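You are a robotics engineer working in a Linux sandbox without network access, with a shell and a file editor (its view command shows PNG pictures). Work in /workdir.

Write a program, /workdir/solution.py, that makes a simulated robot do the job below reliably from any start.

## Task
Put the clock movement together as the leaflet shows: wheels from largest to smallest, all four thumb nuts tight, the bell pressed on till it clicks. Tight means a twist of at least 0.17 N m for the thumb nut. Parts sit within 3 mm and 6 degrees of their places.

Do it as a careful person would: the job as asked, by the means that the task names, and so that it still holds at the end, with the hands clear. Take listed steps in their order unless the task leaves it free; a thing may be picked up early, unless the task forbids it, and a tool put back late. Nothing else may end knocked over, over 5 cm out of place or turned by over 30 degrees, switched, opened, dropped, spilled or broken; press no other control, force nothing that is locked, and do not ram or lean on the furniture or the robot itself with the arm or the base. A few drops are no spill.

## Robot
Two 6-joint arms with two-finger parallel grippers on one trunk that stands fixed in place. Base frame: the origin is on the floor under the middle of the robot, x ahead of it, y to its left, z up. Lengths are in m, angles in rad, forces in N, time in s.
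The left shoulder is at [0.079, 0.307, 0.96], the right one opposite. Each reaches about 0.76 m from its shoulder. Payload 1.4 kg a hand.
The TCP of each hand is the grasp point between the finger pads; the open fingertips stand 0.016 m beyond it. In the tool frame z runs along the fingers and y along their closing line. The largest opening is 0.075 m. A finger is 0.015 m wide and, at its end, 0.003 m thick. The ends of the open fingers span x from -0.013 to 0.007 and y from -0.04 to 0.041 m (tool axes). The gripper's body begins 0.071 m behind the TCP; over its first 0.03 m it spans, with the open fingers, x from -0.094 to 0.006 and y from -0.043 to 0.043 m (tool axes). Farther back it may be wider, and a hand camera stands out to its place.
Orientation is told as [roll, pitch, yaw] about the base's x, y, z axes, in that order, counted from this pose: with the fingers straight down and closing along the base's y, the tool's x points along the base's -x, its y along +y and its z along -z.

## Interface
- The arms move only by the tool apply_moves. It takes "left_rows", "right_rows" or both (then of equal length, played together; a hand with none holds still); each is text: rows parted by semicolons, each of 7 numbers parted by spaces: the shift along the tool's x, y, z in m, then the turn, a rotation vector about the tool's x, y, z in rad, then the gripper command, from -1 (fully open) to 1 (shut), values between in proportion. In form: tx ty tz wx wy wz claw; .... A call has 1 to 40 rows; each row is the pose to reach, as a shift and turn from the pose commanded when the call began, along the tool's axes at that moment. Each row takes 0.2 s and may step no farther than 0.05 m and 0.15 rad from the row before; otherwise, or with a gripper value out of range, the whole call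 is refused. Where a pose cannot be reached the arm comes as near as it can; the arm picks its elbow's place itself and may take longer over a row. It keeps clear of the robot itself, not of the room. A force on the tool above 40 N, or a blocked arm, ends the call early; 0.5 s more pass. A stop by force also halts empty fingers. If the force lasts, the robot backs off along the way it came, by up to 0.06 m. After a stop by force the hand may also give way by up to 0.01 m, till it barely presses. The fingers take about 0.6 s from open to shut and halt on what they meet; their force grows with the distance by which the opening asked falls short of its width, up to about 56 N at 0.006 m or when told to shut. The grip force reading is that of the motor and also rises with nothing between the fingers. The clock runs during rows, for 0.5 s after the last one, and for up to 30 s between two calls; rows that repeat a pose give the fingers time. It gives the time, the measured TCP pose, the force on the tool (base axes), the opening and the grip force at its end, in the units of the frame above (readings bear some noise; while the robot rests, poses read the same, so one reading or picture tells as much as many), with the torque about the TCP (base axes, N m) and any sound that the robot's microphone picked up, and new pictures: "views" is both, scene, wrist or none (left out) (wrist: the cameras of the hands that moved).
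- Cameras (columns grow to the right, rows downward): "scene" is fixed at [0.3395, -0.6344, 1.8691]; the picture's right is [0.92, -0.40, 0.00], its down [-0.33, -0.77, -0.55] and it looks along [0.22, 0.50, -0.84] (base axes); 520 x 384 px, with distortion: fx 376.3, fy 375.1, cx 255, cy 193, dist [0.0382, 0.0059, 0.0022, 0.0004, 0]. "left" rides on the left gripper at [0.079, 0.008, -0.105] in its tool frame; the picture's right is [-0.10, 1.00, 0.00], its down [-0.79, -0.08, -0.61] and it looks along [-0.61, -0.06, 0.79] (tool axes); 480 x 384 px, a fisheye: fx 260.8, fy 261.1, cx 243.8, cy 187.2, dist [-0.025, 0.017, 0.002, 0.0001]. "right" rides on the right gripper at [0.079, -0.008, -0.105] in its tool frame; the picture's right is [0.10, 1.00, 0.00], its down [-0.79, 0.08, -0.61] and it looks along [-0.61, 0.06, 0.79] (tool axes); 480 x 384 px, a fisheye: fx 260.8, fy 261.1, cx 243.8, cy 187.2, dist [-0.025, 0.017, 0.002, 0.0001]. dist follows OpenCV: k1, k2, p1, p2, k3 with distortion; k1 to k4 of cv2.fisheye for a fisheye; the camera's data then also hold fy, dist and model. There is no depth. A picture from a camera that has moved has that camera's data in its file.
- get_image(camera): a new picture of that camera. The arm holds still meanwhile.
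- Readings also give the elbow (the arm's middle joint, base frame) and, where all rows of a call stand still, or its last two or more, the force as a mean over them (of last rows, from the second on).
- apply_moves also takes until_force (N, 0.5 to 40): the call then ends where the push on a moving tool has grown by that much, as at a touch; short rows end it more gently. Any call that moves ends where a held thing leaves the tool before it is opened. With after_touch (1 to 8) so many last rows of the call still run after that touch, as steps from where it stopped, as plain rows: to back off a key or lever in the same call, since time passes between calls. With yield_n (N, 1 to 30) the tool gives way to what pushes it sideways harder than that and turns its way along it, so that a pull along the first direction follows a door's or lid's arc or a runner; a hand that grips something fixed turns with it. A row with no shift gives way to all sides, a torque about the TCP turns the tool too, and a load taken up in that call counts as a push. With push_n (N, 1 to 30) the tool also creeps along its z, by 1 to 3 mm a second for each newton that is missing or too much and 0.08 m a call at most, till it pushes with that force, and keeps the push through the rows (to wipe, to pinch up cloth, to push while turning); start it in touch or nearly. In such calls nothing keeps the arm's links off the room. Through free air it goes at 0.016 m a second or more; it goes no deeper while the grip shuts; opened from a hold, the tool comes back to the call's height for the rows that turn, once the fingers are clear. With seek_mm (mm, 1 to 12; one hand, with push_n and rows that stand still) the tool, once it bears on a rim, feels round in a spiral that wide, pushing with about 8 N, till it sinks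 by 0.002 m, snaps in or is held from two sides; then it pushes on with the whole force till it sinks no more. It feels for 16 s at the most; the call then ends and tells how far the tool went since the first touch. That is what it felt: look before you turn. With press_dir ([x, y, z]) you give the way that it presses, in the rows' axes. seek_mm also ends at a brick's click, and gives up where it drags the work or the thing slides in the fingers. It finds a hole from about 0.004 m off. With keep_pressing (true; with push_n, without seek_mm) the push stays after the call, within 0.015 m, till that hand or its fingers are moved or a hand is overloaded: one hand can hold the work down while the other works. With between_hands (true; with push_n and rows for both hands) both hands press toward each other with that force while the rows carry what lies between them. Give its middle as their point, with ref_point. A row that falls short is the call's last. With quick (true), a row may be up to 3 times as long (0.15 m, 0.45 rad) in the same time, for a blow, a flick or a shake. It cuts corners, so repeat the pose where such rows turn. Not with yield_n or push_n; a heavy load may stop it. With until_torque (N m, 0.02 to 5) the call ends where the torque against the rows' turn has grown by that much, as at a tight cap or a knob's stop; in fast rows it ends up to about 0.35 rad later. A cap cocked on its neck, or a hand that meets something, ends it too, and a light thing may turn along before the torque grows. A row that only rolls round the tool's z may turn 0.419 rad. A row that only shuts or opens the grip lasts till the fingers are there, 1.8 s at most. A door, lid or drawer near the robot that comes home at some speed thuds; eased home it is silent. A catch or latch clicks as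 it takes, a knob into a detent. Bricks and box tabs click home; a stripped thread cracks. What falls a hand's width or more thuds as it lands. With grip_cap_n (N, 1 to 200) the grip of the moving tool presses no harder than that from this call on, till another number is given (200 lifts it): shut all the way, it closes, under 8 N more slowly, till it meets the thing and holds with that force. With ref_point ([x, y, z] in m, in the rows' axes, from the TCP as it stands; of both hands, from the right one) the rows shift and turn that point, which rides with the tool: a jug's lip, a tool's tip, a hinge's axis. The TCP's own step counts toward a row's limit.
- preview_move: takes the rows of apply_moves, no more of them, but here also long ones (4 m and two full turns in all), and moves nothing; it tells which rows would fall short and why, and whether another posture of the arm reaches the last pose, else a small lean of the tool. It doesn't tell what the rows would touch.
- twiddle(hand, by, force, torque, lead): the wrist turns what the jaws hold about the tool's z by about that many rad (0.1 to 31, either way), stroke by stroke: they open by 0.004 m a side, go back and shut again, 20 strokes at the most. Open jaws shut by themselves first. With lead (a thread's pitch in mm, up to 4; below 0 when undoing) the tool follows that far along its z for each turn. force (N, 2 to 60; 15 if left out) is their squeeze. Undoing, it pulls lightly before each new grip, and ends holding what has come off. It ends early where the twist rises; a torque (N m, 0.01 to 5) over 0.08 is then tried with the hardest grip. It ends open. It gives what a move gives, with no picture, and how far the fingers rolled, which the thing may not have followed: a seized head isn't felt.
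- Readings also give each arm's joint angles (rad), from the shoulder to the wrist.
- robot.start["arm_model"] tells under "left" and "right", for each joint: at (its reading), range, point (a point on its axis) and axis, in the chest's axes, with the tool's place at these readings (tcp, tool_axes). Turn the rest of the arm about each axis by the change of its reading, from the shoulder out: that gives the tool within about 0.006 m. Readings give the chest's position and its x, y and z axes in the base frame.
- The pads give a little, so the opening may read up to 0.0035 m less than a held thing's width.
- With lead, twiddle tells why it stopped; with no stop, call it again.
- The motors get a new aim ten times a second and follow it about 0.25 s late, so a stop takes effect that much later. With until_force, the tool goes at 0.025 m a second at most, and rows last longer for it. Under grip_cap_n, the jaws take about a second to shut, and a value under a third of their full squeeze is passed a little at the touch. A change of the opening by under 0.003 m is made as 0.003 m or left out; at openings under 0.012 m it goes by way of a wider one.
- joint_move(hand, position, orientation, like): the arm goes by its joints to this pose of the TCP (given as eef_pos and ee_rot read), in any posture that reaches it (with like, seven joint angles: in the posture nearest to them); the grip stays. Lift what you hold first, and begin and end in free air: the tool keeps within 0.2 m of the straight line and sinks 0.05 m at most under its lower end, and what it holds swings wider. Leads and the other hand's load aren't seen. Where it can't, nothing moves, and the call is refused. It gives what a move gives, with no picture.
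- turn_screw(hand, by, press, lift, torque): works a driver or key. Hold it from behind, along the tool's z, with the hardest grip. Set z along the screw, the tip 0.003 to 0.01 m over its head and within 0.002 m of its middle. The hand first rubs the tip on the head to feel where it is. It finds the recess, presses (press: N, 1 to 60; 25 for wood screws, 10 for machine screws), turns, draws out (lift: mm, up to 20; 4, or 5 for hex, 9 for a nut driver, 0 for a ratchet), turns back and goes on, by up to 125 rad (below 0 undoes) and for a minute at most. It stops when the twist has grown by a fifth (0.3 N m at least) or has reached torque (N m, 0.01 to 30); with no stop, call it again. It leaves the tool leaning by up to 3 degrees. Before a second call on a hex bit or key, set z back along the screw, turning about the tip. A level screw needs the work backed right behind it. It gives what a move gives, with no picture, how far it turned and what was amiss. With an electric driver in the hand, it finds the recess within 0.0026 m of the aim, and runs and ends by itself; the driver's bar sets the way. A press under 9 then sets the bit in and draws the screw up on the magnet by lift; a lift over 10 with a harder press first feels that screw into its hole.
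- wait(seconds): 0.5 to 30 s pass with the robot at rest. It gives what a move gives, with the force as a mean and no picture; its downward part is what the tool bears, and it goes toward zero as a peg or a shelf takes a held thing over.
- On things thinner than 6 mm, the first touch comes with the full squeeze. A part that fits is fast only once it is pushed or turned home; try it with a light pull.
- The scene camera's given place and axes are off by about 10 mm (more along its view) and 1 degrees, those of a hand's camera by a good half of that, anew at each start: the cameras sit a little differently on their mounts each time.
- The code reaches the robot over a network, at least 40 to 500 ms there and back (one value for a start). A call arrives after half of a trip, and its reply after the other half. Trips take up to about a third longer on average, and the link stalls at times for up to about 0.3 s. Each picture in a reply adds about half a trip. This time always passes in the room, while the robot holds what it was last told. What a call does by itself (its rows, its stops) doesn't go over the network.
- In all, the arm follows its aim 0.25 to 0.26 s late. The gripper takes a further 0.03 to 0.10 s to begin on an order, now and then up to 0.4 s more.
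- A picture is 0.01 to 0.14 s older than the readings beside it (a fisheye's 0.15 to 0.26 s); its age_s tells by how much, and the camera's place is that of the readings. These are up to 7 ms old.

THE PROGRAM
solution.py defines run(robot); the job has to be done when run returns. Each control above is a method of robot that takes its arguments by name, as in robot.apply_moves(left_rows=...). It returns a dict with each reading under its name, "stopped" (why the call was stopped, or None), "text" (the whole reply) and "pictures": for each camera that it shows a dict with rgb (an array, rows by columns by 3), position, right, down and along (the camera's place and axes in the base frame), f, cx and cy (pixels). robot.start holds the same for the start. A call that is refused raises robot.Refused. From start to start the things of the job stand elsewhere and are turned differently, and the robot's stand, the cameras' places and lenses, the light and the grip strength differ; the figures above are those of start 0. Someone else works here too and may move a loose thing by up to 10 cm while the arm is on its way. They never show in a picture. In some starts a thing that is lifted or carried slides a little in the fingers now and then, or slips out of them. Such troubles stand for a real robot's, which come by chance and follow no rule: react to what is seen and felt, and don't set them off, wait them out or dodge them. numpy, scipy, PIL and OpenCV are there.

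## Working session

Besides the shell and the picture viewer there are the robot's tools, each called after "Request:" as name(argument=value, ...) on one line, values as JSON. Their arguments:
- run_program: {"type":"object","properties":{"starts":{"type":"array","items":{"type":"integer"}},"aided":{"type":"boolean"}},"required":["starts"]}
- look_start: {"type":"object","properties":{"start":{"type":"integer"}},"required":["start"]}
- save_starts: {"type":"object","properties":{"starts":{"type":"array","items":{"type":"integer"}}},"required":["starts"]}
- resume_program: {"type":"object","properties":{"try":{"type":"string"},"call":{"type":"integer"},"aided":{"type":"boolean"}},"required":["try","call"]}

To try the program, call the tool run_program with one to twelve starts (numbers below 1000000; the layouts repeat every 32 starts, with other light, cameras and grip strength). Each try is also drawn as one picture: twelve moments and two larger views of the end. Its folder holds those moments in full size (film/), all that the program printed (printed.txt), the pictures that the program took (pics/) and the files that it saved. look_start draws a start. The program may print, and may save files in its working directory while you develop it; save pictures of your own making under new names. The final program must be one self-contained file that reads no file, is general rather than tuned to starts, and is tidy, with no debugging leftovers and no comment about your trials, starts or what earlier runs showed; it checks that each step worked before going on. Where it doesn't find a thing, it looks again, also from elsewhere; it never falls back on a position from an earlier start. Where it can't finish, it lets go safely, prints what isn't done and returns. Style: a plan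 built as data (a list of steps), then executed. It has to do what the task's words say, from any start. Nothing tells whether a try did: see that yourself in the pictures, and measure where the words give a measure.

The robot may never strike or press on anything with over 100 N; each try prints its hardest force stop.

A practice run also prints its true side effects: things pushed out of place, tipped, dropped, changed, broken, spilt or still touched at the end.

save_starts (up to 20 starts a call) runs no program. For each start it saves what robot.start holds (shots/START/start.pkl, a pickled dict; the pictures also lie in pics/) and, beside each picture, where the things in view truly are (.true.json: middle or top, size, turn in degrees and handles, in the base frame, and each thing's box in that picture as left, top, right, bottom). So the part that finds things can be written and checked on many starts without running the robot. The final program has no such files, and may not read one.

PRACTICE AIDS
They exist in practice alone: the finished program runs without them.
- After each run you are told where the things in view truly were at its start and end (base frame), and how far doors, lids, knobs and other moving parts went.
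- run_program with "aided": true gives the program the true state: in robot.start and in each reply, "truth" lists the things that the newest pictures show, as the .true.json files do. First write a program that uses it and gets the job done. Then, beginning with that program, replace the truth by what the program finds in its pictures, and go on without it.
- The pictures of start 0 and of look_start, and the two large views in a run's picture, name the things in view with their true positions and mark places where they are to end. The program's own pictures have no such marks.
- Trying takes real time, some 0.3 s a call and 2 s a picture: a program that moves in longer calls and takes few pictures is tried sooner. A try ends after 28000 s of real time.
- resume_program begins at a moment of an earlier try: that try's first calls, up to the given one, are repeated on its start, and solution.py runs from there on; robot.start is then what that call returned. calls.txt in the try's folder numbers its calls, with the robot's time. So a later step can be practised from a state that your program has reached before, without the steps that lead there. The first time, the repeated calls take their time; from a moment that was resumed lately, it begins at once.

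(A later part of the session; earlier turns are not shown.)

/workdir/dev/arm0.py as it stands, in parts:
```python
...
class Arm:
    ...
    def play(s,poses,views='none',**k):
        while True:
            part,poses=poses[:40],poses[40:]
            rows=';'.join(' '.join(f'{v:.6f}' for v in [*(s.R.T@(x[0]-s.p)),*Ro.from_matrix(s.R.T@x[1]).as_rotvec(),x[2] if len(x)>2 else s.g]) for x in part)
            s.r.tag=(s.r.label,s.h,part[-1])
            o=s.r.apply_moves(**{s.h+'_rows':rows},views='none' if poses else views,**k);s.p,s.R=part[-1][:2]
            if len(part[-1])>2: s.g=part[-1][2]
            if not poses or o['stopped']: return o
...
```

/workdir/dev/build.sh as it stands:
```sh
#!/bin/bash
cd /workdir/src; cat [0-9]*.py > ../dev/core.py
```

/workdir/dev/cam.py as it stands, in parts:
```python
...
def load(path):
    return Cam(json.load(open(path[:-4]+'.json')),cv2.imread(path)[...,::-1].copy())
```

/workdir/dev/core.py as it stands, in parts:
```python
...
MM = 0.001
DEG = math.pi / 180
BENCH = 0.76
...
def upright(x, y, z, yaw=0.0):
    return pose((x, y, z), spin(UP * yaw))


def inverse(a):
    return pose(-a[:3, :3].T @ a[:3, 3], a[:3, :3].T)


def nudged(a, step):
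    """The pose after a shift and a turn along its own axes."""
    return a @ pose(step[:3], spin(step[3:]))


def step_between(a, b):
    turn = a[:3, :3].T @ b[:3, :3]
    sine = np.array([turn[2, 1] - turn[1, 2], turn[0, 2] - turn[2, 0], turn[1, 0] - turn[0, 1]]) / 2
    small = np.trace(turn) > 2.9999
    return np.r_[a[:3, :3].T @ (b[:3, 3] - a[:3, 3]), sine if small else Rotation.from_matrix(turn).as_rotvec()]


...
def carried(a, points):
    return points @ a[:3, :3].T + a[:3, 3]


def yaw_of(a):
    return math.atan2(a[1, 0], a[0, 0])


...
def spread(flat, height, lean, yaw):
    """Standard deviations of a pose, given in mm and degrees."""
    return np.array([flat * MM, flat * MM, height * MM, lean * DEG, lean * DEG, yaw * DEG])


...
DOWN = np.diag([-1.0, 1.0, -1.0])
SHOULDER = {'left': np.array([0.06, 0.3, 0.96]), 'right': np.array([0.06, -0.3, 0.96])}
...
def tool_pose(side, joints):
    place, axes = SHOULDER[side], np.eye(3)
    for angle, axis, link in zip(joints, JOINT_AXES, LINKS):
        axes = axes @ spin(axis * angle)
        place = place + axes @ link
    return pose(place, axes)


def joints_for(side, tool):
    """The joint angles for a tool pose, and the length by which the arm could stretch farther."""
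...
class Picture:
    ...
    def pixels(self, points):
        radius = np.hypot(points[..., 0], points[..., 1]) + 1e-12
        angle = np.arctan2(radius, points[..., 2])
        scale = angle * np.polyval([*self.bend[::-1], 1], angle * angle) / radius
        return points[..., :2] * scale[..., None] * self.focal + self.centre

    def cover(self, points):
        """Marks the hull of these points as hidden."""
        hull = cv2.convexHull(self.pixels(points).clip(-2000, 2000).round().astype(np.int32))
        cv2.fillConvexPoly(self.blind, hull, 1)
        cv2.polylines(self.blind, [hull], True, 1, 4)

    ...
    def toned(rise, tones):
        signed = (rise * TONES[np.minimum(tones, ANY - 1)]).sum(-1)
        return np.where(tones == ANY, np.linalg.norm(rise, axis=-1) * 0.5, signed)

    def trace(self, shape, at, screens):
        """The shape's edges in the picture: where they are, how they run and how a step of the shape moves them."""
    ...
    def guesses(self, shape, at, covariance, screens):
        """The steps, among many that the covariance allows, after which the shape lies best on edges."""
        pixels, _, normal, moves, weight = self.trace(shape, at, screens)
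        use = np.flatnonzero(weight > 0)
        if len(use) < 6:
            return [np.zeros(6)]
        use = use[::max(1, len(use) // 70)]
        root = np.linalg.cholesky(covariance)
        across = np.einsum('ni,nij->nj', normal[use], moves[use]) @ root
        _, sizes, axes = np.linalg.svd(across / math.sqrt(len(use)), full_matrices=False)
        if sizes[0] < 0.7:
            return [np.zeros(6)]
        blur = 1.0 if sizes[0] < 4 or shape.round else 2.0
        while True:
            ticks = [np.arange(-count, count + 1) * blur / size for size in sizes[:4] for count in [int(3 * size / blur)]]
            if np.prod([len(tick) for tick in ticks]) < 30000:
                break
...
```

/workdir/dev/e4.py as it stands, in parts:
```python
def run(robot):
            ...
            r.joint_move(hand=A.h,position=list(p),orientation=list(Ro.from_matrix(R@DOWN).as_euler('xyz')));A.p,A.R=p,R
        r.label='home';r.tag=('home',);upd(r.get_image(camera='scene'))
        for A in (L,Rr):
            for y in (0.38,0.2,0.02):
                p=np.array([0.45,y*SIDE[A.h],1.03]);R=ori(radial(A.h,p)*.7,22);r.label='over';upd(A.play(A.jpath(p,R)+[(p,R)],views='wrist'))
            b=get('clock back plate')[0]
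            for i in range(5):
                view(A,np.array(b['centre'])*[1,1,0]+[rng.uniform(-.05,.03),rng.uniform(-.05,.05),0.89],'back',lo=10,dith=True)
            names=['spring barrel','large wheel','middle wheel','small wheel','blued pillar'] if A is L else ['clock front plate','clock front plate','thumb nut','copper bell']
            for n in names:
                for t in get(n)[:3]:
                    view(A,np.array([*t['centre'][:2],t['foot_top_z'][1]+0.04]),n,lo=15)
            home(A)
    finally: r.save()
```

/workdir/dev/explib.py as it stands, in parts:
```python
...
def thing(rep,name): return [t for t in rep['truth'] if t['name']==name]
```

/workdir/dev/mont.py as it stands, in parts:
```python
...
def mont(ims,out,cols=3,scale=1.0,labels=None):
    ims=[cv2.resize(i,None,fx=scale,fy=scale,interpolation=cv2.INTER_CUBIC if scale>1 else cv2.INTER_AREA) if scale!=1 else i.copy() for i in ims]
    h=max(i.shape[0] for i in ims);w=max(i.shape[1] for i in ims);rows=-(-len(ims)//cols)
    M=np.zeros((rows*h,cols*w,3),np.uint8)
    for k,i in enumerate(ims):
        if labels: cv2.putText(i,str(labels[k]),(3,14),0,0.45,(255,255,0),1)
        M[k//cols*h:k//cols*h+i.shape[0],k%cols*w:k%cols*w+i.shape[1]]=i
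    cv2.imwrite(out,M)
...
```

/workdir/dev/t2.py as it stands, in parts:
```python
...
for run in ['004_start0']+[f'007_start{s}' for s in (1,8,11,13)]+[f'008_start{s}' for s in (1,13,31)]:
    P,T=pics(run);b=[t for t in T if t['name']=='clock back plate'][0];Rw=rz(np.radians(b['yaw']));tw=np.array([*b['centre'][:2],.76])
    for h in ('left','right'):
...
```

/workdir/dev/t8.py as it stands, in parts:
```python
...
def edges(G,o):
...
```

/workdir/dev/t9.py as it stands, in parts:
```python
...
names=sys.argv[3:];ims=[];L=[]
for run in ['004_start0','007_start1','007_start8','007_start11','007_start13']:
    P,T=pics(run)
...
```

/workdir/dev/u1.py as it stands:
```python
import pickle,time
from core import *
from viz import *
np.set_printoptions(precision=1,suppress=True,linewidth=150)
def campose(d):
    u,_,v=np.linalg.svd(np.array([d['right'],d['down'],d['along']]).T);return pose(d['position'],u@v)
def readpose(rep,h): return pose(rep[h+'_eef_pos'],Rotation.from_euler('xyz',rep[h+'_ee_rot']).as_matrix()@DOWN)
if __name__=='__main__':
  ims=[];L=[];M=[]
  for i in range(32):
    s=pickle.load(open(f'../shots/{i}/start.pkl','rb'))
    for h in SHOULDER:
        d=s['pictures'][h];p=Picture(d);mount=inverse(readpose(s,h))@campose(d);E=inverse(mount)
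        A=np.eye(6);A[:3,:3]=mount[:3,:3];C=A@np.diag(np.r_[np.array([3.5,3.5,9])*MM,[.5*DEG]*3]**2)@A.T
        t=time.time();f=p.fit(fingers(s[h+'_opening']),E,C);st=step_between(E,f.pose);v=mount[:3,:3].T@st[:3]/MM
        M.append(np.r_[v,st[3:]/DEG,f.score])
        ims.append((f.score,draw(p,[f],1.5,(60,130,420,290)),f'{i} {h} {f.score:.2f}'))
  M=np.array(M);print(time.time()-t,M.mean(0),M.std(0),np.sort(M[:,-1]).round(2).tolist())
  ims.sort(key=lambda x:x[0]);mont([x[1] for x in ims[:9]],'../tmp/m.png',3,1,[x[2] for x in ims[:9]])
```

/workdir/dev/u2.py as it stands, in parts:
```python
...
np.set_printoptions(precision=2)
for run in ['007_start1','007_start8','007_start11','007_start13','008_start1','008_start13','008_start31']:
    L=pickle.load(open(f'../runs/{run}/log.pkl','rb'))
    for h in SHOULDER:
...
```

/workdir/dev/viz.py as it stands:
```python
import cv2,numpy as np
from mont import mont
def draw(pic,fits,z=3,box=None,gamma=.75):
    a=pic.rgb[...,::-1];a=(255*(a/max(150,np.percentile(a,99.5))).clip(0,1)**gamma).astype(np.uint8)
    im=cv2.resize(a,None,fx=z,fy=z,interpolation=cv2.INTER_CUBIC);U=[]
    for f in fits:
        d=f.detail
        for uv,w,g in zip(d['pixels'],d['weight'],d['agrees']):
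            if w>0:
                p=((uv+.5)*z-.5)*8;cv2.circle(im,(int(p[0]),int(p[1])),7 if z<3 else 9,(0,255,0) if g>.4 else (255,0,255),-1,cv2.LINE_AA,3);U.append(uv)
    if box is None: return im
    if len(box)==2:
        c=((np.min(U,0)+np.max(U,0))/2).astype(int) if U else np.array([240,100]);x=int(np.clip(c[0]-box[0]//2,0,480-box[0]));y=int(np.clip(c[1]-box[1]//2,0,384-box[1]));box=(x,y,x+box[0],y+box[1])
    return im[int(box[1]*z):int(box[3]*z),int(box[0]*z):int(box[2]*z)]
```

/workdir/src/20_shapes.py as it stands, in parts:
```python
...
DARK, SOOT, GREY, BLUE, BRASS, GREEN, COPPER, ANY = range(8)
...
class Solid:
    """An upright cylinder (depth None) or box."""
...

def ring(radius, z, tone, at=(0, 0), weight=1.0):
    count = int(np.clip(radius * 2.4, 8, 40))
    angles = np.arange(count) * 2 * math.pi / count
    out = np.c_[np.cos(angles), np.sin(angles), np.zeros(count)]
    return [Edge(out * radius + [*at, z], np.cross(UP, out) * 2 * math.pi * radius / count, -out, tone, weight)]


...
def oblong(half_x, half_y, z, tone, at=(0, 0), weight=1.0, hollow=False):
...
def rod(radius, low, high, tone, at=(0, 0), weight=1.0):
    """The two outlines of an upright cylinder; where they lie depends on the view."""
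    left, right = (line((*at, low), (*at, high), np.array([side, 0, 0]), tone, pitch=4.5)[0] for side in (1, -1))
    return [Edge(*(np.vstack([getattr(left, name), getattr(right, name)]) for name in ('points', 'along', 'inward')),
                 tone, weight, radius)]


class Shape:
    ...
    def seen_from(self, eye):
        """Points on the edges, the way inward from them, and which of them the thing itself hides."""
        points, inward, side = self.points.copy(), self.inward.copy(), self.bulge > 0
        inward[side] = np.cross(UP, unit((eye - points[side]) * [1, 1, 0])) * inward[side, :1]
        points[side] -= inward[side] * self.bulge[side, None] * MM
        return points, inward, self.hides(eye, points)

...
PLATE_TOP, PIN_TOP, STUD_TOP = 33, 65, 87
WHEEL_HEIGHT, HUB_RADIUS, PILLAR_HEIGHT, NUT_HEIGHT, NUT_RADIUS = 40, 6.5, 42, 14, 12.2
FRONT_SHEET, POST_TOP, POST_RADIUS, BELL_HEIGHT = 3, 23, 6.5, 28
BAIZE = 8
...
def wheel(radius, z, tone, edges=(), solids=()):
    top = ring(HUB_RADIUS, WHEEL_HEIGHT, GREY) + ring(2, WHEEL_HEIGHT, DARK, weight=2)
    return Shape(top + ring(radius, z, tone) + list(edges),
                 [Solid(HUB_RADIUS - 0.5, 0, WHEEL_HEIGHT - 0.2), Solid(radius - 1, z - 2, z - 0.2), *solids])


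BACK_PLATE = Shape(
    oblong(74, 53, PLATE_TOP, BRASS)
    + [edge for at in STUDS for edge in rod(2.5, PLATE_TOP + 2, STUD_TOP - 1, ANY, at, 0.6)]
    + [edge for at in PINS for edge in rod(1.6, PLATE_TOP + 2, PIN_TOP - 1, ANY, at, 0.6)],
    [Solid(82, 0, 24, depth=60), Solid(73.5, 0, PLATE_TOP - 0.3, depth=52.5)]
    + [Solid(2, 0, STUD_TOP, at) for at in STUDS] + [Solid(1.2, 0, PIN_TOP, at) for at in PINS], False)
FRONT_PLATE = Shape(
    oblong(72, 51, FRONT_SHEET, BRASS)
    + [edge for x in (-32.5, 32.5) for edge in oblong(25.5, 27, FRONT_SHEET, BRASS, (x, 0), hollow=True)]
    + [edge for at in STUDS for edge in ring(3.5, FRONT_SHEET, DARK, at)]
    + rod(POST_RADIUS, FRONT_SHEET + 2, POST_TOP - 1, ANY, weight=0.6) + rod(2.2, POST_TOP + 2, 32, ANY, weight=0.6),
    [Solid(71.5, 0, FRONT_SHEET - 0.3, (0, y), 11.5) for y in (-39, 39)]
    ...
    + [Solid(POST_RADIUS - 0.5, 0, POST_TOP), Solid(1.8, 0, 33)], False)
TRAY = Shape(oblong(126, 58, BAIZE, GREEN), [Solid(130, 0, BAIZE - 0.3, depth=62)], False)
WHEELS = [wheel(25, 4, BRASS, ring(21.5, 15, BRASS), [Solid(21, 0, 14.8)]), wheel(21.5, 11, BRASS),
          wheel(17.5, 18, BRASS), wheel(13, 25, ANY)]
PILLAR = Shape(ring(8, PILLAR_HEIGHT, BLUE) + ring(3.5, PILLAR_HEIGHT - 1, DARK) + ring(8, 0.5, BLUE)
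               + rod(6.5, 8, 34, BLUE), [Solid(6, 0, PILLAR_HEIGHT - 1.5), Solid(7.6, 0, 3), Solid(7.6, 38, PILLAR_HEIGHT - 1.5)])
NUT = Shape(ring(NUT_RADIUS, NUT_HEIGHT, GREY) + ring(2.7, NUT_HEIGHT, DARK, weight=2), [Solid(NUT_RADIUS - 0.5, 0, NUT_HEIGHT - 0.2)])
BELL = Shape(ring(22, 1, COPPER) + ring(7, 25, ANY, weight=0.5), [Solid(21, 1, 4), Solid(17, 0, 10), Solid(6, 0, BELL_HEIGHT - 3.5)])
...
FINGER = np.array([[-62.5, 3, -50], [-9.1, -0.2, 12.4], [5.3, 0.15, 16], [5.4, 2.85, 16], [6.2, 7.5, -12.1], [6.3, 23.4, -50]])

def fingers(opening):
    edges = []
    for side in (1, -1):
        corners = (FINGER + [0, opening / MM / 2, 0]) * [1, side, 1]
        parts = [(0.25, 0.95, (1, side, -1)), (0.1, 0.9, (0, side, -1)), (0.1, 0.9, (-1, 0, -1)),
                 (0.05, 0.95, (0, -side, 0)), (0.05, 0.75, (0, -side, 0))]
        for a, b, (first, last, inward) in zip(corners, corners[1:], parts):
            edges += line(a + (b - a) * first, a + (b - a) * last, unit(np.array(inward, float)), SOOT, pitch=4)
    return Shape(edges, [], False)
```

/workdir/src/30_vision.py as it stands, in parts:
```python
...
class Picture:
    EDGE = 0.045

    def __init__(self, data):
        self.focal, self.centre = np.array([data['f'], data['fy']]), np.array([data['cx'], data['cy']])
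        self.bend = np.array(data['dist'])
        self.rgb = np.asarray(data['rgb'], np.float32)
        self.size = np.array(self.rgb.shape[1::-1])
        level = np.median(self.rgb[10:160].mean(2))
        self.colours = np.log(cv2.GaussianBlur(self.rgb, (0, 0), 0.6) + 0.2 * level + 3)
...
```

```bash
cd /workdir/src; cat > 40_belief.py <<'E'
# ---------------------------------------------------------------- what is known, and how well

class Unknown:
    """A pose, or six joint offsets, that the filter estimates."""

    def __init__(self, value, slot):
        self.value, self.slot = value, slot

    def moved(self, start, step):
        self.value = start + step if start.ndim == 1 else nudged(start, step)


class Filter:
    def __init__(self):
        self.unknowns, self.covariance = [], np.zeros((0, 0))

    def add(self, value, sigma):
        size = len(self.covariance)
        self.unknowns.append(Unknown(value, slice(size, size + 6)))
        self.covariance = np.pad(self.covariance, (0, 6))
        self.loosen(self.unknowns[-1], sigma)
        return self.unknowns[-1]

    def loosen(self, unknown, sigma):
        self.covariance[unknown.slot, unknown.slot] += np.diag(sigma ** 2) if sigma.ndim == 1 else sigma

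    def reset(self, unknown, value, sigma):
        unknown.value = value
        self.covariance[unknown.slot] = self.covariance[:, unknown.slot] = 0
        self.loosen(unknown, sigma)

    def linearise(self, predict, unknowns):
        expected, slopes = predict(), np.zeros((6, len(self.covariance)))
        for unknown in unknowns:
            value = unknown.value
            for k, step in enumerate(np.eye(6) * 1e-5):
                unknown.moved(value, step)
                slopes[:, unknown.slot.start + k] = step_between(expected, predict()) / 1e-5
            unknown.value = value
        return expected, slopes

    def expect(self, predict, unknowns):
        expected, slopes = self.linearise(predict, unknowns)
        return expected, slopes @ self.covariance @ slopes.T

    def absorb(self, predict, unknowns, fit):
        starts, change = [unknown.value for unknown in self.unknowns], np.zeros(len(self.covariance))
        for _ in range(3):
            expected, slopes = self.linearise(predict, unknowns)
            shared = self.covariance @ slopes.T
            gain = shared @ np.linalg.inv(np.eye(6) + fit.information @ slopes @ shared)
            before, change = change, gain @ (fit.pull + fit.information @ (step_between(expected, fit.pose) + slopes @ change))
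            for unknown, start in zip(self.unknowns, starts):
                unknown.moved(start, change[unknown.slot])
            if abs(change - before).max() < 0.005:
                break
        self.covariance -= gain @ fit.information @ shared.T
        self.covariance = (self.covariance + self.covariance.T) / 2


class Thing:
    """A part; its place is counted from what bears it: another thing, an arm, or (None) the base frame."""

    def __init__(self, belief, name, shape):
        self.belief, self.name, self.shape = belief, name, shape
        self.local, self.bearer, self.known = belief.add(np.eye(4), np.zeros(6)), None, False

    def put(self, bearer, local, sigma):
        self.bearer, self.known = bearer, True
        self.belief.reset(self.local, local, sigma)

    @property
    def pose(self):
        return self.bearer.pose @ self.local.value if self.bearer else self.local.value

    @property
    def place(self):
        return self.pose[:3, 3]

    @property
    def unknowns(self):
        return [self.local] + (self.bearer.unknowns if self.bearer else [])


class Limb:
    """Where a tool and its camera truly are, given the joint readings."""
    PLAY = spread(0.9, 0.9, 0.25, 0.25)

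    def __init__(self, belief, side, reply):
        self.belief, self.side = belief, side
        self.offsets = belief.add(np.zeros(6), np.array([1.2, 1.5, 1.5, 2.5, 2.5, 2.5]) * DEG)
        self.play = belief.add(np.eye(4), self.PLAY)
        self.read(reply)
        data = reply['pictures'][side]
        left, _, right = np.linalg.svd(np.array([data['right'], data['down'], data['along']]).T)
        self.mount = belief.add(inverse(tool_pose(side, self.joints)) @ pose(data['position'], left @ right), spread(4, 9, 0.5, 0.5))

    def read(self, reply):
        axes = Rotation.from_euler('xyz', reply[self.side + '_ee_rot']).as_matrix() @ DOWN
        self.joints = joints_for(self.side, pose(reply[self.side + '_eef_pos'], axes))[0]
        self.opening = reply[self.side + '_opening']

    @property
    def pose(self):
        return tool_pose(self.side, self.joints + self.offsets.value) @ self.play.value

    @property
    def unknowns(self):
        return [self.offsets, self.play]

    @property
    def camera(self):
        return self.pose @ self.mount.value

    def fit_mount(self, data):
        """Finds the camera's place on the hand from the outline of the fingers."""
        question = (lambda: inverse(self.mount.value), [self.mount])
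        fit = Picture(data).fit(fingers(self.opening), *self.belief.expect(*question))
        if fit.score > 0.55:
            self.belief.absorb(*question, fit)
        return fit.score > 0.55

    def picture(self, data):
        """A new picture, with the hand blanked out; the joints' play is found anew with each."""
        self.belief.reset(self.play, np.eye(4), self.PLAY)
        self.belief.loosen(self.offsets, np.full(6, 0.03 * DEG))
        picture, to_camera = Picture(data), inverse(self.mount.value)
        for side in (1, -1):
            for part in FINGER_PARTS:
                picture.cover(carried(to_camera, (part * MM + [0, self.opening / 2, 0]) * [1, side, 1]))
        picture.blind[295:] = 1
        return picture

    def question(self, thing):
        """The thing's pose in this camera, and the unknowns on which it depends."""
        return lambda: inverse(self.camera) @ thing.pose, list(dict.fromkeys([self.mount, *self.unknowns, *thing.unknowns]))


E
python3 - <<'E'
s=open('20_shapes.py').read()
s=s.replace("\n\n\ndef fingers","""
FINGER_PARTS = [np.vstack([FINGER[1:5], [[-30, 1, -12], [6.2, 0, -12]]]),
                np.vstack([FINGER[[0, 4, 5]], [[-30, 1, -12], [6.2, 0, -12], [6.3, 2, -62], [6.3, 24, -62]]])]


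def fingers""")
open('20_shapes.py','w').write(s)
E
cd ../dev; ./build.sh; cat > u3.py <<'E'
import sys
from u1 import *
from collections import defaultdict
np.set_printoptions(precision=2)
SH={'clock back plate':BACK_PLATE,'clock front plate':FRONT_PLATE,'copper bell':BELL,'thumb nut':NUT,'blued pillar':PILLAR,'spring barrel':WHEELS[0],'large wheel':WHEELS[1],'middle wheel':WHEELS[2],'small wheel':WHEELS[3]}
def replay(run,cb=None,loose=1):
    L=pickle.load(open(f'../runs/{run}/log.pkl','rb'));B=Filter();limbs={h:Limb(B,h,L[0][2]) for h in SHOULDER};T={}
    for n,k,o in L:
        for t in o.get('truth',[]): T[(t['name'],tuple(t['centre']))]=t
    things=[]
    for t in T.values():
        if t['name'] in SH:
            th=Thing(B,t['name'],SH[t['name']]);th.truth=t;th.put(None,upright(*t['centre'][:2],t['foot_top_z'][0],t['yaw']*DEG),spread(loose,.2,.1,.001 if th.shape.round else 1));things.append(th)
    P=[t for t in things if t.name=='blued pillar']
    if len(P)==4:
        tr=Thing(B,'tray',TRAY);tr.truth=None;c=np.mean([p.place for p in P],0);yaw=yaw_of(P[0].pose);tr.put(None,upright(c[0],c[1],BENCH,yaw)@pose((.001,.038,0)),spread(loose,.2,.1,1));things.insert(0,tr)
    things.sort(key=lambda t:t.shape.round)
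    for h,l in limbs.items():
        R=[o for n,k,o in L if h in o.get('pictures',{}) and o.get(h+'_opening',0)>.074][1:5];l.fit_mount(dict(R[0]['pictures'][h],rgb=np.mean([o['pictures'][h]['rgb'] for o in R],0)))
    for rnd in range(2):
      for i,(n,k,o) in enumerate(L):
        for h,d in o.get('pictures',{}).items():
            if h=='scene' or h+'_opening' not in o or (k.get('tag') or [0])[0] in('fing','sweep','dith'): continue
            l=limbs[h];l.read(o);pic=l.picture(d);fits=[]
            for th in things:
                q=l.question(th);E=q[0]();dist=np.linalg.norm(E[:3,3])
                if dist>(.3 if th.shape.round else .4) or E[2,3]<.02: continue
                scr=[(t.shape,inverse(l.camera)@t.pose) for t in things if t is not th and np.linalg.norm(t.place-th.place)<.2]
                if pic.trace(th.shape,E,scr)[-1].sum()<.3*th.shape.weight.sum(): continue
                E,C=B.expect(*q)
                if rnd==0 and th.shape.round and np.sqrt(C[0,0]+C[1,1])>.006: continue
                f=pic.fit(th.shape,E,C,scr);f.C=C;f.E=E;f.thing=th;f.dist=dist;f.tag=f'{run[4:]} {i}';fits.append(f)
                if f.score>(.45 if th.shape.round else .5) and (rnd or not th.shape.round): B.absorb(*q,f)
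            if rnd and cb: cb(pic,fits,l)
    return B,limbs,things
if __name__=='__main__':
    ALL=defaultdict(list)
    def cb(pic,fits,l):
        for f in fits: f.pic=pic;ALL[f.thing.name].append(f)
        pic.slopes={}
    for run in ['007_start1','007_start8','007_start11','007_start13','008_start31']:
        t=time.time();B,limbs,things=replay(run,cb);print(run,round(time.time()-t),[l.offsets.value/DEG for l in limbs.values()])
    for n,F in ALL.items():
        sh=F[0].thing.shape;K=len(sh.edges);H=np.zeros((4*K,4*K));b=np.zeros(4*K);ag=np.zeros(K);wt=np.zeros(K)
        print(n,len(F),np.percentile([f.score for f in F],[5,25,50,75]))
        for f in F:
            if f.score<.25 or f.dist>.25: continue
            d=f.detail;_,inw,_=sh.seen_from(inverse(f.pose)[:3,3]);Jp=np.einsum('ni,nij->nj',d['normal'],d['moves']);G=np.eye(K)[sh.group];x=sh.points
            lin=np.array([len(np.unique(e.inward.round(3),axis=0))==4 for e in sh.edges])[sh.group]
            a=-(Jp[:,:3]*inw).sum(1);Js=np.stack([np.where(lin,a*abs(inw[:,0]),a),np.where(lin,a*abs(inw[:,1]),Jp[:,1]*(not sh.round)),Jp[:,2]*(sh.bulge==0),Jp[:,0]*(not sh.round)],1)
            Js=(G[:,:,None]*Js[:,None]).reshape(len(G),-1)*MM;w=d['trust'];pr=np.linalg.inv(f.C*2+np.eye(6)*1e-12);st=step_between(f.E,f.pose)
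            Hp=Jp.T@(Jp*w[:,None])+pr;X=Js.T@(Jp*w[:,None]);bp=Jp.T@(w*d['way'])-pr@st
            H+=Js.T@(Js*w[:,None])-X@np.linalg.solve(Hp,X.T);b+=Js.T@(w*d['way'])-X@np.linalg.solve(Hp,bp);ag+=G.T@(d['agrees']*d['weight']);wt+=G.T@d['weight']
        x=np.linalg.solve(H+np.eye(4*K)*2,b).reshape(K,4)
        for k in range(K): print('   ',k,sh.edges[k].points.mean(0).round(1),'dr,dy,dz,dx',x[k],'agree %.2f'%(ag[k]/(wt[k]+1e-9)))
    ims=[];Lb=[]
    for n in sys.argv[1:]:
        F=sorted([f for f in ALL[n] if f.shown>.5],key=lambda f:f.dist)[:8:2];big=not F[0].thing.shape.round
        for f in F: ims.append(draw(f.pic,[f],1.5 if big else 3,(240,200) if big else (120,100)));Lb.append(f'{f.tag} {f.score:.2f}')
    if ims: mont(ims,'../tmp/m.png',4,1,Lb)
E
python3 u3.py 'spring barrel' 'large wheel' 'middle wheel' 'small wheel'
```

```text
007_start1 5 [array([ 0.68, -0.71,  0.33,  0.85,  0.65,  1.27]), array([-1.15,  0.85, -2.07,  4.4 ,  0.03,  0.13])]
007_start8 5 [array([ 1.52,  1.1 , -2.64,  5.72,  1.15, -3.68]), array([ 0.41,  0.21, -1.05,  2.53,  2.61, -1.91])]
007_start11 5 [array([ 0.51, -0.04, -0.44,  1.6 ,  0.03, -0.9 ]), array([-1.46, -0.17, -0.63,  2.42, -1.29, -3.13])]
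007_start13 5 [array([ 0.42, -1.14,  1.01,  0.61,  0.66,  0.71]), array([ 0.46, -3.71,  4.52, -2.99, -0.69, -3.39])]
008_start31 4 [array([ 1.19, -1.1 ,  0.8 ,  1.68,  2.13, -1.25]), array([-0.64, -1.55,  1.29,  0.16, -1.6 , -1.68])]
tray 51 [0.52 0.67 0.77 0.84]
    0 [-0. -0.  8.] dr,dy,dz,dx [ 0.28 -0.71 -0.02 -0.3 ] agree 0.79
clock back plate 89 [0.43 0.58 0.63 0.67]
    0 [ 0.  0. 33.] dr,dy,dz,dx [-0.02  0.16  0.61  0.22] agree 0.66
    1 [62.  41.  60.5] dr,dy,dz,dx [-0.09 -0.18  0.    0.12] agree 0.58
    2 [-62.   41.   60.5] dr,dy,dz,dx [-0.1  -0.01  0.    0.41] agree 0.53
    3 [-62.  -41.   60.5] dr,dy,dz,dx [ 0.01 -0.06  0.    0.48] agree 0.51
    4 [ 62.  -41.   60.5] dr,dy,dz,dx [-0.02 -0.12  0.    0.17] agree 0.58
    5 [-37.3  -2.1  49.5] dr,dy,dz,dx [-0.13 -0.16  0.    0.36] agree 0.61
    6 [-4.7 11.4 49.5] dr,dy,dz,dx [-0.12 -0.2   0.    0.2 ] agree 0.62
    7 [18.8 -9.7 49.5] dr,dy,dz,dx [-0.16 -0.18  0.    0.02] agree 0.58
    8 [40.4  7.2 49.5] dr,dy,dz,dx [-0.1  -0.21  0.    0.03] agree 0.64
clock front plate 65 [0.23 0.43 0.55 0.6 ]
    0 [-0.  0.  3.] dr,dy,dz,dx [0.24 0.2  0.31 0.86] agree 0.59
    1 [-32.5  -0.    3. ] dr,dy,dz,dx [-0.12 -0.72 -0.06  0.71] agree 0.46
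    2 [32.5 -0.   3. ] dr,dy,dz,dx [-0.17 -0.46  0.17  1.03] agree 0.38
    3 [62. 41.  3.] dr,dy,dz,dx [-0.13 -0.43  0.28  0.32] agree 0.47
    4 [-62.  41.   3.] dr,dy,dz,dx [-0.22 -0.15  0.43  1.23] agree 0.63
    5 [-62. -41.   3.] dr,dy,dz,dx [-0.29 -0.03  0.54  1.44] agree 0.57
    6 [ 62. -41.   3.] dr,dy,dz,dx [-0.05  0.03  0.38  0.45] agree 0.56
    7 [ 0.   0.  13.5] dr,dy,dz,dx [ 0.15 -0.    0.    0.9 ] agree 0.46
    8 [ 0.   0.  28.5] dr,dy,dz,dx [-0.04  0.12  0.    0.86] agree 0.56
small wheel 41 [0.21 0.3  0.37 0.51]
    0 [-0.  0. 40.] dr,dy,dz,dx [0.38 0.   0.28 0.  ] agree 0.39
    1 [-0. -0. 40.] dr,dy,dz,dx [-0.42  0.    0.19  0.  ] agree 0.75
    2 [-0. -0. 25.] dr,dy,dz,dx [0.23 0.   0.34 0.  ] agree 0.37
spring barrel 28 [0.15 0.31 0.39 0.48]
    0 [-0.  0. 40.] dr,dy,dz,dx [0.48 0.   0.22 0.  ] agree 0.46
    1 [-0. -0. 40.] dr,dy,dz,dx [-0.26  0.    0.33  0.  ] agree 0.76
    2 [-0.  0.  4.] dr,dy,dz,dx [0.68 0.   0.19 0.  ] agree 0.48
    3 [-0. -0. 15.] dr,dy,dz,dx [0.57 0.   0.98 0.  ] agree 0.32
large wheel 24 [0.13 0.24 0.34 0.4 ]
    0 [-0.  0. 40.] dr,dy,dz,dx [0.77 0.   0.6  0.  ] agree 0.59
    1 [-0. -0. 40.] dr,dy,dz,dx [-0.33  0.    0.56  0.  ] agree 0.95
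    2 [-0. -0. 11.] dr,dy,dz,dx [-0.23  0.    1.01  0.  ] agree 0.13
middle wheel 33 [0.09 0.29 0.38 0.45]
    0 [-0.  0. 40.] dr,dy,dz,dx [ 0.48  0.   -0.04  0.  ] agree 0.41
    1 [-0. -0. 40.] dr,dy,dz,dx [-0.32  0.   -0.05  0.  ] agree 0.82
    2 [-0.  0. 18.] dr,dy,dz,dx [0.05 0.   0.94 0.  ] agree 0.25
blued pillar 106 [0.1  0.42 0.57 0.63]
    0 [-0.  0. 42.] dr,dy,dz,dx [ 0.22  0.   -0.06  0.  ] agree 0.60
    1 [-0. -0. 41.] dr,dy,dz,dx [-0.15  0.    0.08  0.  ] agree 0.62
    2 [-0.   0.   0.5] dr,dy,dz,dx [-0.52  0.    0.2   0.  ] agree 0.65
    3 [ 0.  0. 21.] dr,dy,dz,dx [-0.43  0.    0.    0.  ] agree 0.48
thumb nut 53 [0.14 0.23 0.33 0.55]
    0 [-0.  0. 14.] dr,dy,dz,dx [0.2  0.   0.38 0.  ] agree 0.51
    1 [-0.  0. 14.] dr,dy,dz,dx [-0.1  0.   1.   0. ] agree 0.59
copper bell 10 [0.17 0.2  0.29 0.68]
    0 [0. 0. 1.] dr,dy,dz,dx [ 0.1   0.   -0.32  0.  ] agree 0.62
    1 [-0. -0. 25.] dr,dy,dz,dx [ 0.14  0.   -0.2   0.  ] agree 0.43
```

View /workdir/tmp/m.png

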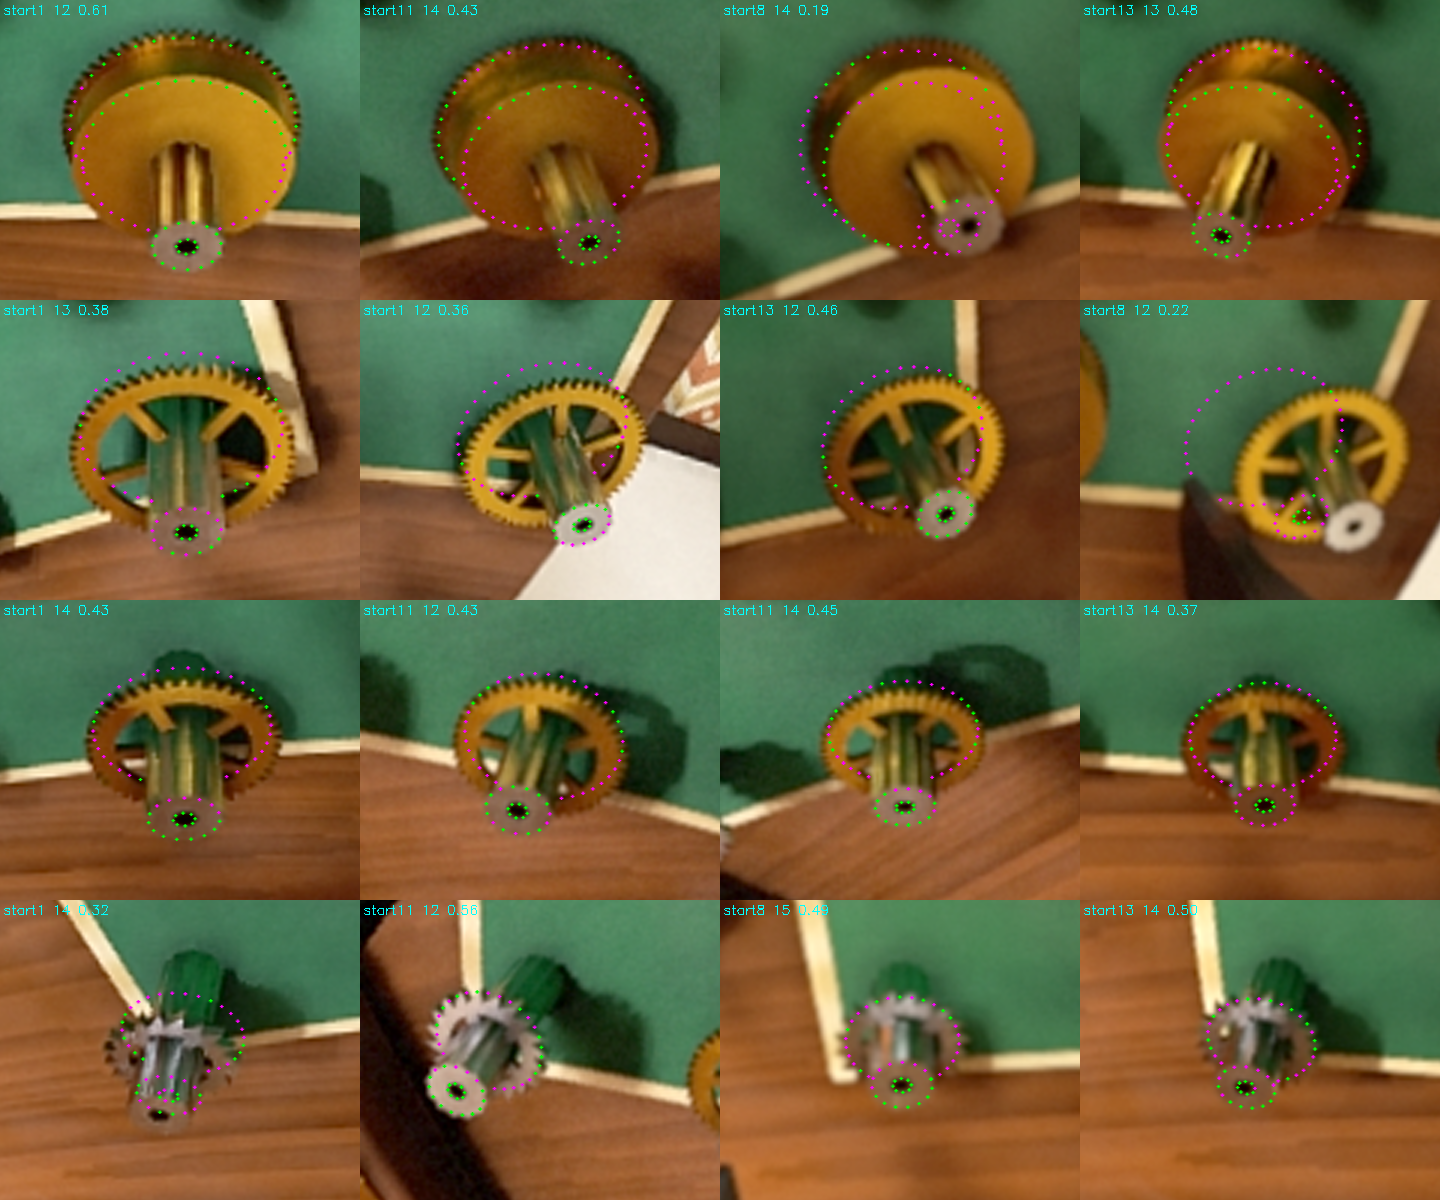

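```bash
cd /workdir/dev; cat > u4.py <<'E'
from u3 import *
ALL=defaultdict(list)
def cb(pic,fits,l):
    for f in fits:
        f.pic=pic;d=f.detail;g=f.thing.shape.group
        if f.thing.shape.round and f.dist<.22 and f.shown>.5 and (d['agrees'][g==1].mean()>.6 or f.thing.name=='copper bell'): ALL[f.thing.name].append(f)
    pic.slopes={}
for run in ['007_start1','007_start8','007_start11','007_start13','004_start0']: replay(run,cb)
ims=[];Lb=[]
for n,tone in [('spring barrel',BRASS),('large wheel',BRASS),('middle wheel',BRASS),('small wheel',GREY),('blued pillar',BLUE),('thumb nut',ANY),('copper bell',COPPER),('small wheel',DARK)]:
    F=ALL[n];r,z=np.meshgrid(np.arange(0,30,.25),np.arange(46,-4,-.25));a=np.arange(48)*np.pi/24;acc=np.zeros(r.shape);cnt=0
    for f in F:
        ch=f.pic.colours@TONES[min(tone,6)]
        def val(r):
            P=np.stack([r[...,None]*np.cos(a),r[...,None]*np.sin(a),z[...,None]+0*a],-1)*MM;uv=f.pic.pixels(carried(f.pose,P)).astype(np.float32).reshape(-1,48,2)
            return cv2.remap(f.pic.colours,uv,None,cv2.INTER_LINEAR).reshape(*r.shape,48,3)
        g=Picture.toned(val(r-.4)-val(r+.4),np.array(tone)[None,None,None]);acc+=np.tanh(g/.15).mean(-1);cnt+=1
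    acc/=cnt;mx=(abs(acc)==cv2.dilate(abs(acc),np.ones((11,7))))&(abs(acc)>.4*abs(acc).max())
    print(n,cnt,[(float(r[i,j]),float(z[i,j]),round(float(acc[i,j]),2)) for i,j in zip(*np.nonzero(mx))])
    ims.append((128+127*acc/abs(acc).max()).astype(np.uint8)[...,None].repeat(3,2));Lb.append(n)
mont(ims,'../tmp/m.png',8,1.5,Lb)
E
python3 u4.py
```

```text
spring barrel 10 [(1.0, 40.0, -0.66), (7.25, 40.0, -0.46), (7.5, 17.25, -0.34), (22.5, 16.75, 0.55), (24.0, 15.0, 0.51), (2.75, 11.0, -0.35), (26.25, 4.25, 0.5)]
large wheel 13 [(1.0, 40.0, -0.47), (7.5, 40.0, -0.2), (16.5, 19.75, -0.36), (23.0, 18.75, 0.43)]
middle wheel 10 [(1.0, 39.75, -0.56), (7.25, 39.75, -0.39), (13.0, 23.5, -0.55), (19.0, 21.75, 0.63), (5.75, 5.25, 0.31), (8.0, 3.75, 0.33), (3.0, 2.75, 0.27), (6.25, 1.5, 0.32)]
small wheel 5 [(2.75, 44.0, 0.36), (2.0, 40.25, -0.51), (7.25, 40.0, 0.45), (6.75, 29.75, 0.28), (3.75, 29.0, 0.26), (13.0, 28.75, 0.22), (17.25, 21.0, 0.2), (2.5, 10.25, -0.28)]
blued pillar 51 [(8.5, 41.25, 0.9), (2.25, 41.0, -0.69), (6.75, 19.75, 0.47), (7.5, 0.5, 0.54)]
thumb nut 10 [(0.0, 17.5, 0.71), (2.75, 14.5, 0.99), (12.5, 13.5, 0.81), (0.75, 12.25, 0.71), (9.5, 9.5, 0.47), (8.25, 8.5, 0.47), (7.0, 7.5, 0.47), (12.75, 6.0, 0.41), (3.0, 3.75, 0.42), (7.75, 0.75, 0.4)]
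copper bell 6 [(3.25, 28.25, 0.23), (2.25, 23.0, -0.46), (5.25, 21.0, -0.26), (11.0, 9.0, 0.2), (7.5, 6.75, 0.23), (9.75, 6.5, 0.21), (17.5, 5.75, -0.19), (4.75, 3.75, 0.24), (15.75, 3.75, -0.21), (22.75, 2.25, 0.34), (7.75, -3.75, -0.34)]
small wheel 5 [(1.5, 40.25, 0.99), (7.25, 40.0, -0.42), (8.75, 26.75, 0.46), (3.25, 19.75, 0.49), (5.0, 13.5, -0.43), (2.25, 11.5, -0.45), (6.0, -0.25, 0.47), (4.75, -2.25, 0.46)]
```

View /workdir/tmp/m.png

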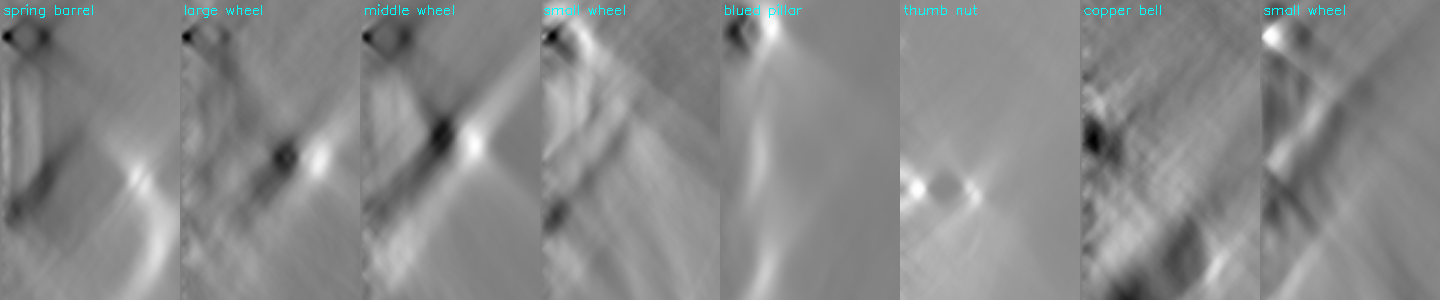

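```bash
cd /workdir/src; python3 - <<'E'
s=open('20_shapes.py').read()
s=s.replace("= 40, 6.5, 42, 14, 12.2","= 40, 7.1, 42, 14, 12.4")
s=s.replace("ring(2, WHEEL_HEIGHT, DARK, weight=2)","ring(1.7, WHEEL_HEIGHT, DARK, weight=3)")
s=s.replace("def ring(radius, z, tone, at=(0, 0), weight=1.0):","def ring(radius, z, tone, at=(0, 0), weight=1.0, hollow=False):").replace("/ count, -out, tone, weight)]","/ count, out if hollow else -out, tone, weight)]")
a=s.index("WHEELS = ");b=s.index("PILLAR = ")
s=s[:a]+"""WHEELS = [wheel(26, 3.5, BRASS, ring(22.5, 16.3, BRASS), [Solid(22, 0, 16)]),
          wheel(22.7, 19.3, BRASS, ring(16.5, 19.3, BRASS, hollow=True)),
          wheel(18.8, 22.7, BRASS, ring(13, 22.7, BRASS, hollow=True)), wheel(13, 27, ANY)]
"""+s[b:]
s=s.replace("Solid(radius - 1, z - 2, z - 0.2), *solids]","Solid(radius - 1, z - 2, z - 0.3), *solids]")
s=s.replace("ring(8, PILLAR_HEIGHT, BLUE) + ring(3.5, PILLAR_HEIGHT - 1, DARK) + ring(8, 0.5, BLUE)\n               + rod(6.5, 8, 34, BLUE)","ring(8.3, PILLAR_HEIGHT - 0.3, BLUE) + ring(3.3, PILLAR_HEIGHT - 1, DARK) + ring(7.5, 0.5, BLUE)\n               + rod(6.2, 8, 34, BLUE, weight=0.5)")
s=s.replace("oblong(126, 58, BAIZE","oblong(126.2, 57.5, BAIZE")
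open('20_shapes.py','w').write(s)
s=open('30_vision.py').read();s=s.replace("EDGE = 0.045","EDGE = 0.03");open('30_vision.py','w').write(s)
E
cd ../dev; ./build.sh; python3 u3.py 'spring barrel' 'large wheel' 'small wheel' 'copper bell' 'thumb nut' | grep -v '^    [1-8] \[.*\(60.5\|49.5\)'
```

```text
007_start1 5 [array([ 0.64, -0.51,  0.09,  1.1 ,  0.85,  1.53]), array([-1.23,  0.51, -1.82,  4.47,  0.25,  0.44])]
007_start8 5 [array([ 1.3 ,  1.75, -3.34,  6.02,  0.9 , -3.97]), array([ 0.36, -0.01, -0.79,  2.47,  2.95, -1.77])]
007_start11 5 [array([ 0.43,  0.14, -0.72,  1.81, -0.01, -0.85]), array([-0.99,  0.44, -1.33,  3.35, -0.44, -2.9 ])]
007_start13 5 [array([ 0.51, -0.58,  0.38,  0.86,  0.85,  0.74]), array([ 0.97,  1.72, -1.47, -3.29, -0.89, -3.68])]
008_start31 4 [array([ 1.1 , -0.97,  0.46,  1.73,  2.13, -0.88]), array([-0.68, -1.25,  1.16,  0.15, -1.69, -1.75])]
tray 48 [0.65 0.76 0.86 0.91]
    0 [-0. -0.  8.] dr,dy,dz,dx [-0.14 -0.64  0.01 -0.05] agree 0.88
clock back plate 89 [0.36 0.6  0.65 0.69]
    0 [ 0.  0. 33.] dr,dy,dz,dx [ 0.04  0.16 -0.12  0.02] agree 0.66
clock front plate 66 [0.26 0.44 0.55 0.62]
    0 [-0.  0.  3.] dr,dy,dz,dx [0.45 0.25 0.03 0.27] agree 0.66
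    1 [-32.5  -0.    3. ] dr,dy,dz,dx [-0.14 -0.82 -0.35  0.21] agree 0.48
    2 [32.5 -0.   3. ] dr,dy,dz,dx [-0.16 -0.51 -0.04  0.6 ] agree 0.40
    3 [62. 41.  3.] dr,dy,dz,dx [-0.14 -0.34  0.14 -0.03] agree 0.51
    4 [-62.  41.   3.] dr,dy,dz,dx [-0.23 -0.15  0.18  0.62] agree 0.74
    5 [-62. -41.   3.] dr,dy,dz,dx [-0.27 -0.19  0.31  0.84] agree 0.66
    6 [ 62. -41.   3.] dr,dy,dz,dx [-0.   -0.08  0.19  0.07] agree 0.54
    7 [ 0.   0.  13.5] dr,dy,dz,dx [ 0.1  -0.01  0.    0.48] agree 0.49
    8 [ 0.   0.  28.5] dr,dy,dz,dx [0.01 0.05 0.   0.49] agree 0.52
small wheel 41 [0.27 0.43 0.54 0.64]
    0 [-0.  0. 40.] dr,dy,dz,dx [0.07 0.   0.24 0.  ] agree 0.49
    1 [-0. -0. 40.] dr,dy,dz,dx [-0.13  0.    0.25  0.  ] agree 0.74
    2 [-0. -0. 27.] dr,dy,dz,dx [0.27 0.   0.1  0.  ] agree 0.48
spring barrel 28 [0.22 0.57 0.66 0.77]
    0 [-0.  0. 40.] dr,dy,dz,dx [0.1  0.   0.16 0.  ] agree 0.55
    1 [-0. -0. 40.] dr,dy,dz,dx [0.02 0.   0.25 0.  ] agree 0.91
    2 [-0.   0.   3.5] dr,dy,dz,dx [0.22 0.   0.23 0.  ] agree 0.68
    3 [-0.   0.  16.3] dr,dy,dz,dx [0.02 0.   0.39 0.  ] agree 0.65
large wheel 25 [0.14 0.53 0.69 0.73]
    0 [-0.  0. 40.] dr,dy,dz,dx [0.22 0.   0.07 0.  ] agree 0.69
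    1 [-0. -0. 40.] dr,dy,dz,dx [-0.05  0.    0.07  0.  ] agree 0.97
    2 [-0.  -0.  19.3] dr,dy,dz,dx [0.29 0.   0.02 0.  ] agree 0.62
    3 [-0.  -0.  19.3] dr,dy,dz,dx [0.08 0.   0.49 0.  ] agree 0.64
middle wheel 34 [0.42 0.61 0.67 0.73]
    0 [-0.  0. 40.] dr,dy,dz,dx [0.08 0.   0.01 0.  ] agree 0.58
    1 [-0. -0. 40.] dr,dy,dz,dx [-0.04  0.    0.13  0.  ] agree 0.90
    2 [-0.  -0.  22.7] dr,dy,dz,dx [-0.04  0.   -0.04  0.  ] agree 0.68
    3 [-0.  -0.  22.7] dr,dy,dz,dx [0.13 0.   0.28 0.  ] agree 0.52
blued pillar 106 [0.16 0.62 0.66 0.7 ]
    0 [-0.   0.  41.7] dr,dy,dz,dx [ 0.06  0.   -0.02  0.  ] agree 0.68
    1 [-0. -0. 41.] dr,dy,dz,dx [-0.04  0.    0.09  0.  ] agree 0.71
    2 [-0.   0.   0.5] dr,dy,dz,dx [-0.26  0.   -0.03  0.  ] agree 0.87
    3 [ 0.  0. 21.] dr,dy,dz,dx [-0.31  0.    0.    0.  ] agree 0.55
thumb nut 53 [0.15 0.22 0.29 0.45]
    0 [-0.  0. 14.] dr,dy,dz,dx [ 0.23  0.   -1.14  0.  ] agree 0.31
    1 [-0.  0. 14.] dr,dy,dz,dx [-0.02  0.   -0.92  0.  ] agree 0.52
copper bell 10 [0.17 0.2  0.24 0.29]
    0 [0. 0. 1.] dr,dy,dz,dx [0.27 0.   0.07 0.  ] agree 0.45
    1 [-0. -0. 25.] dr,dy,dz,dx [ 0.1  0.  -0.1  0. ] agree 0.39
```

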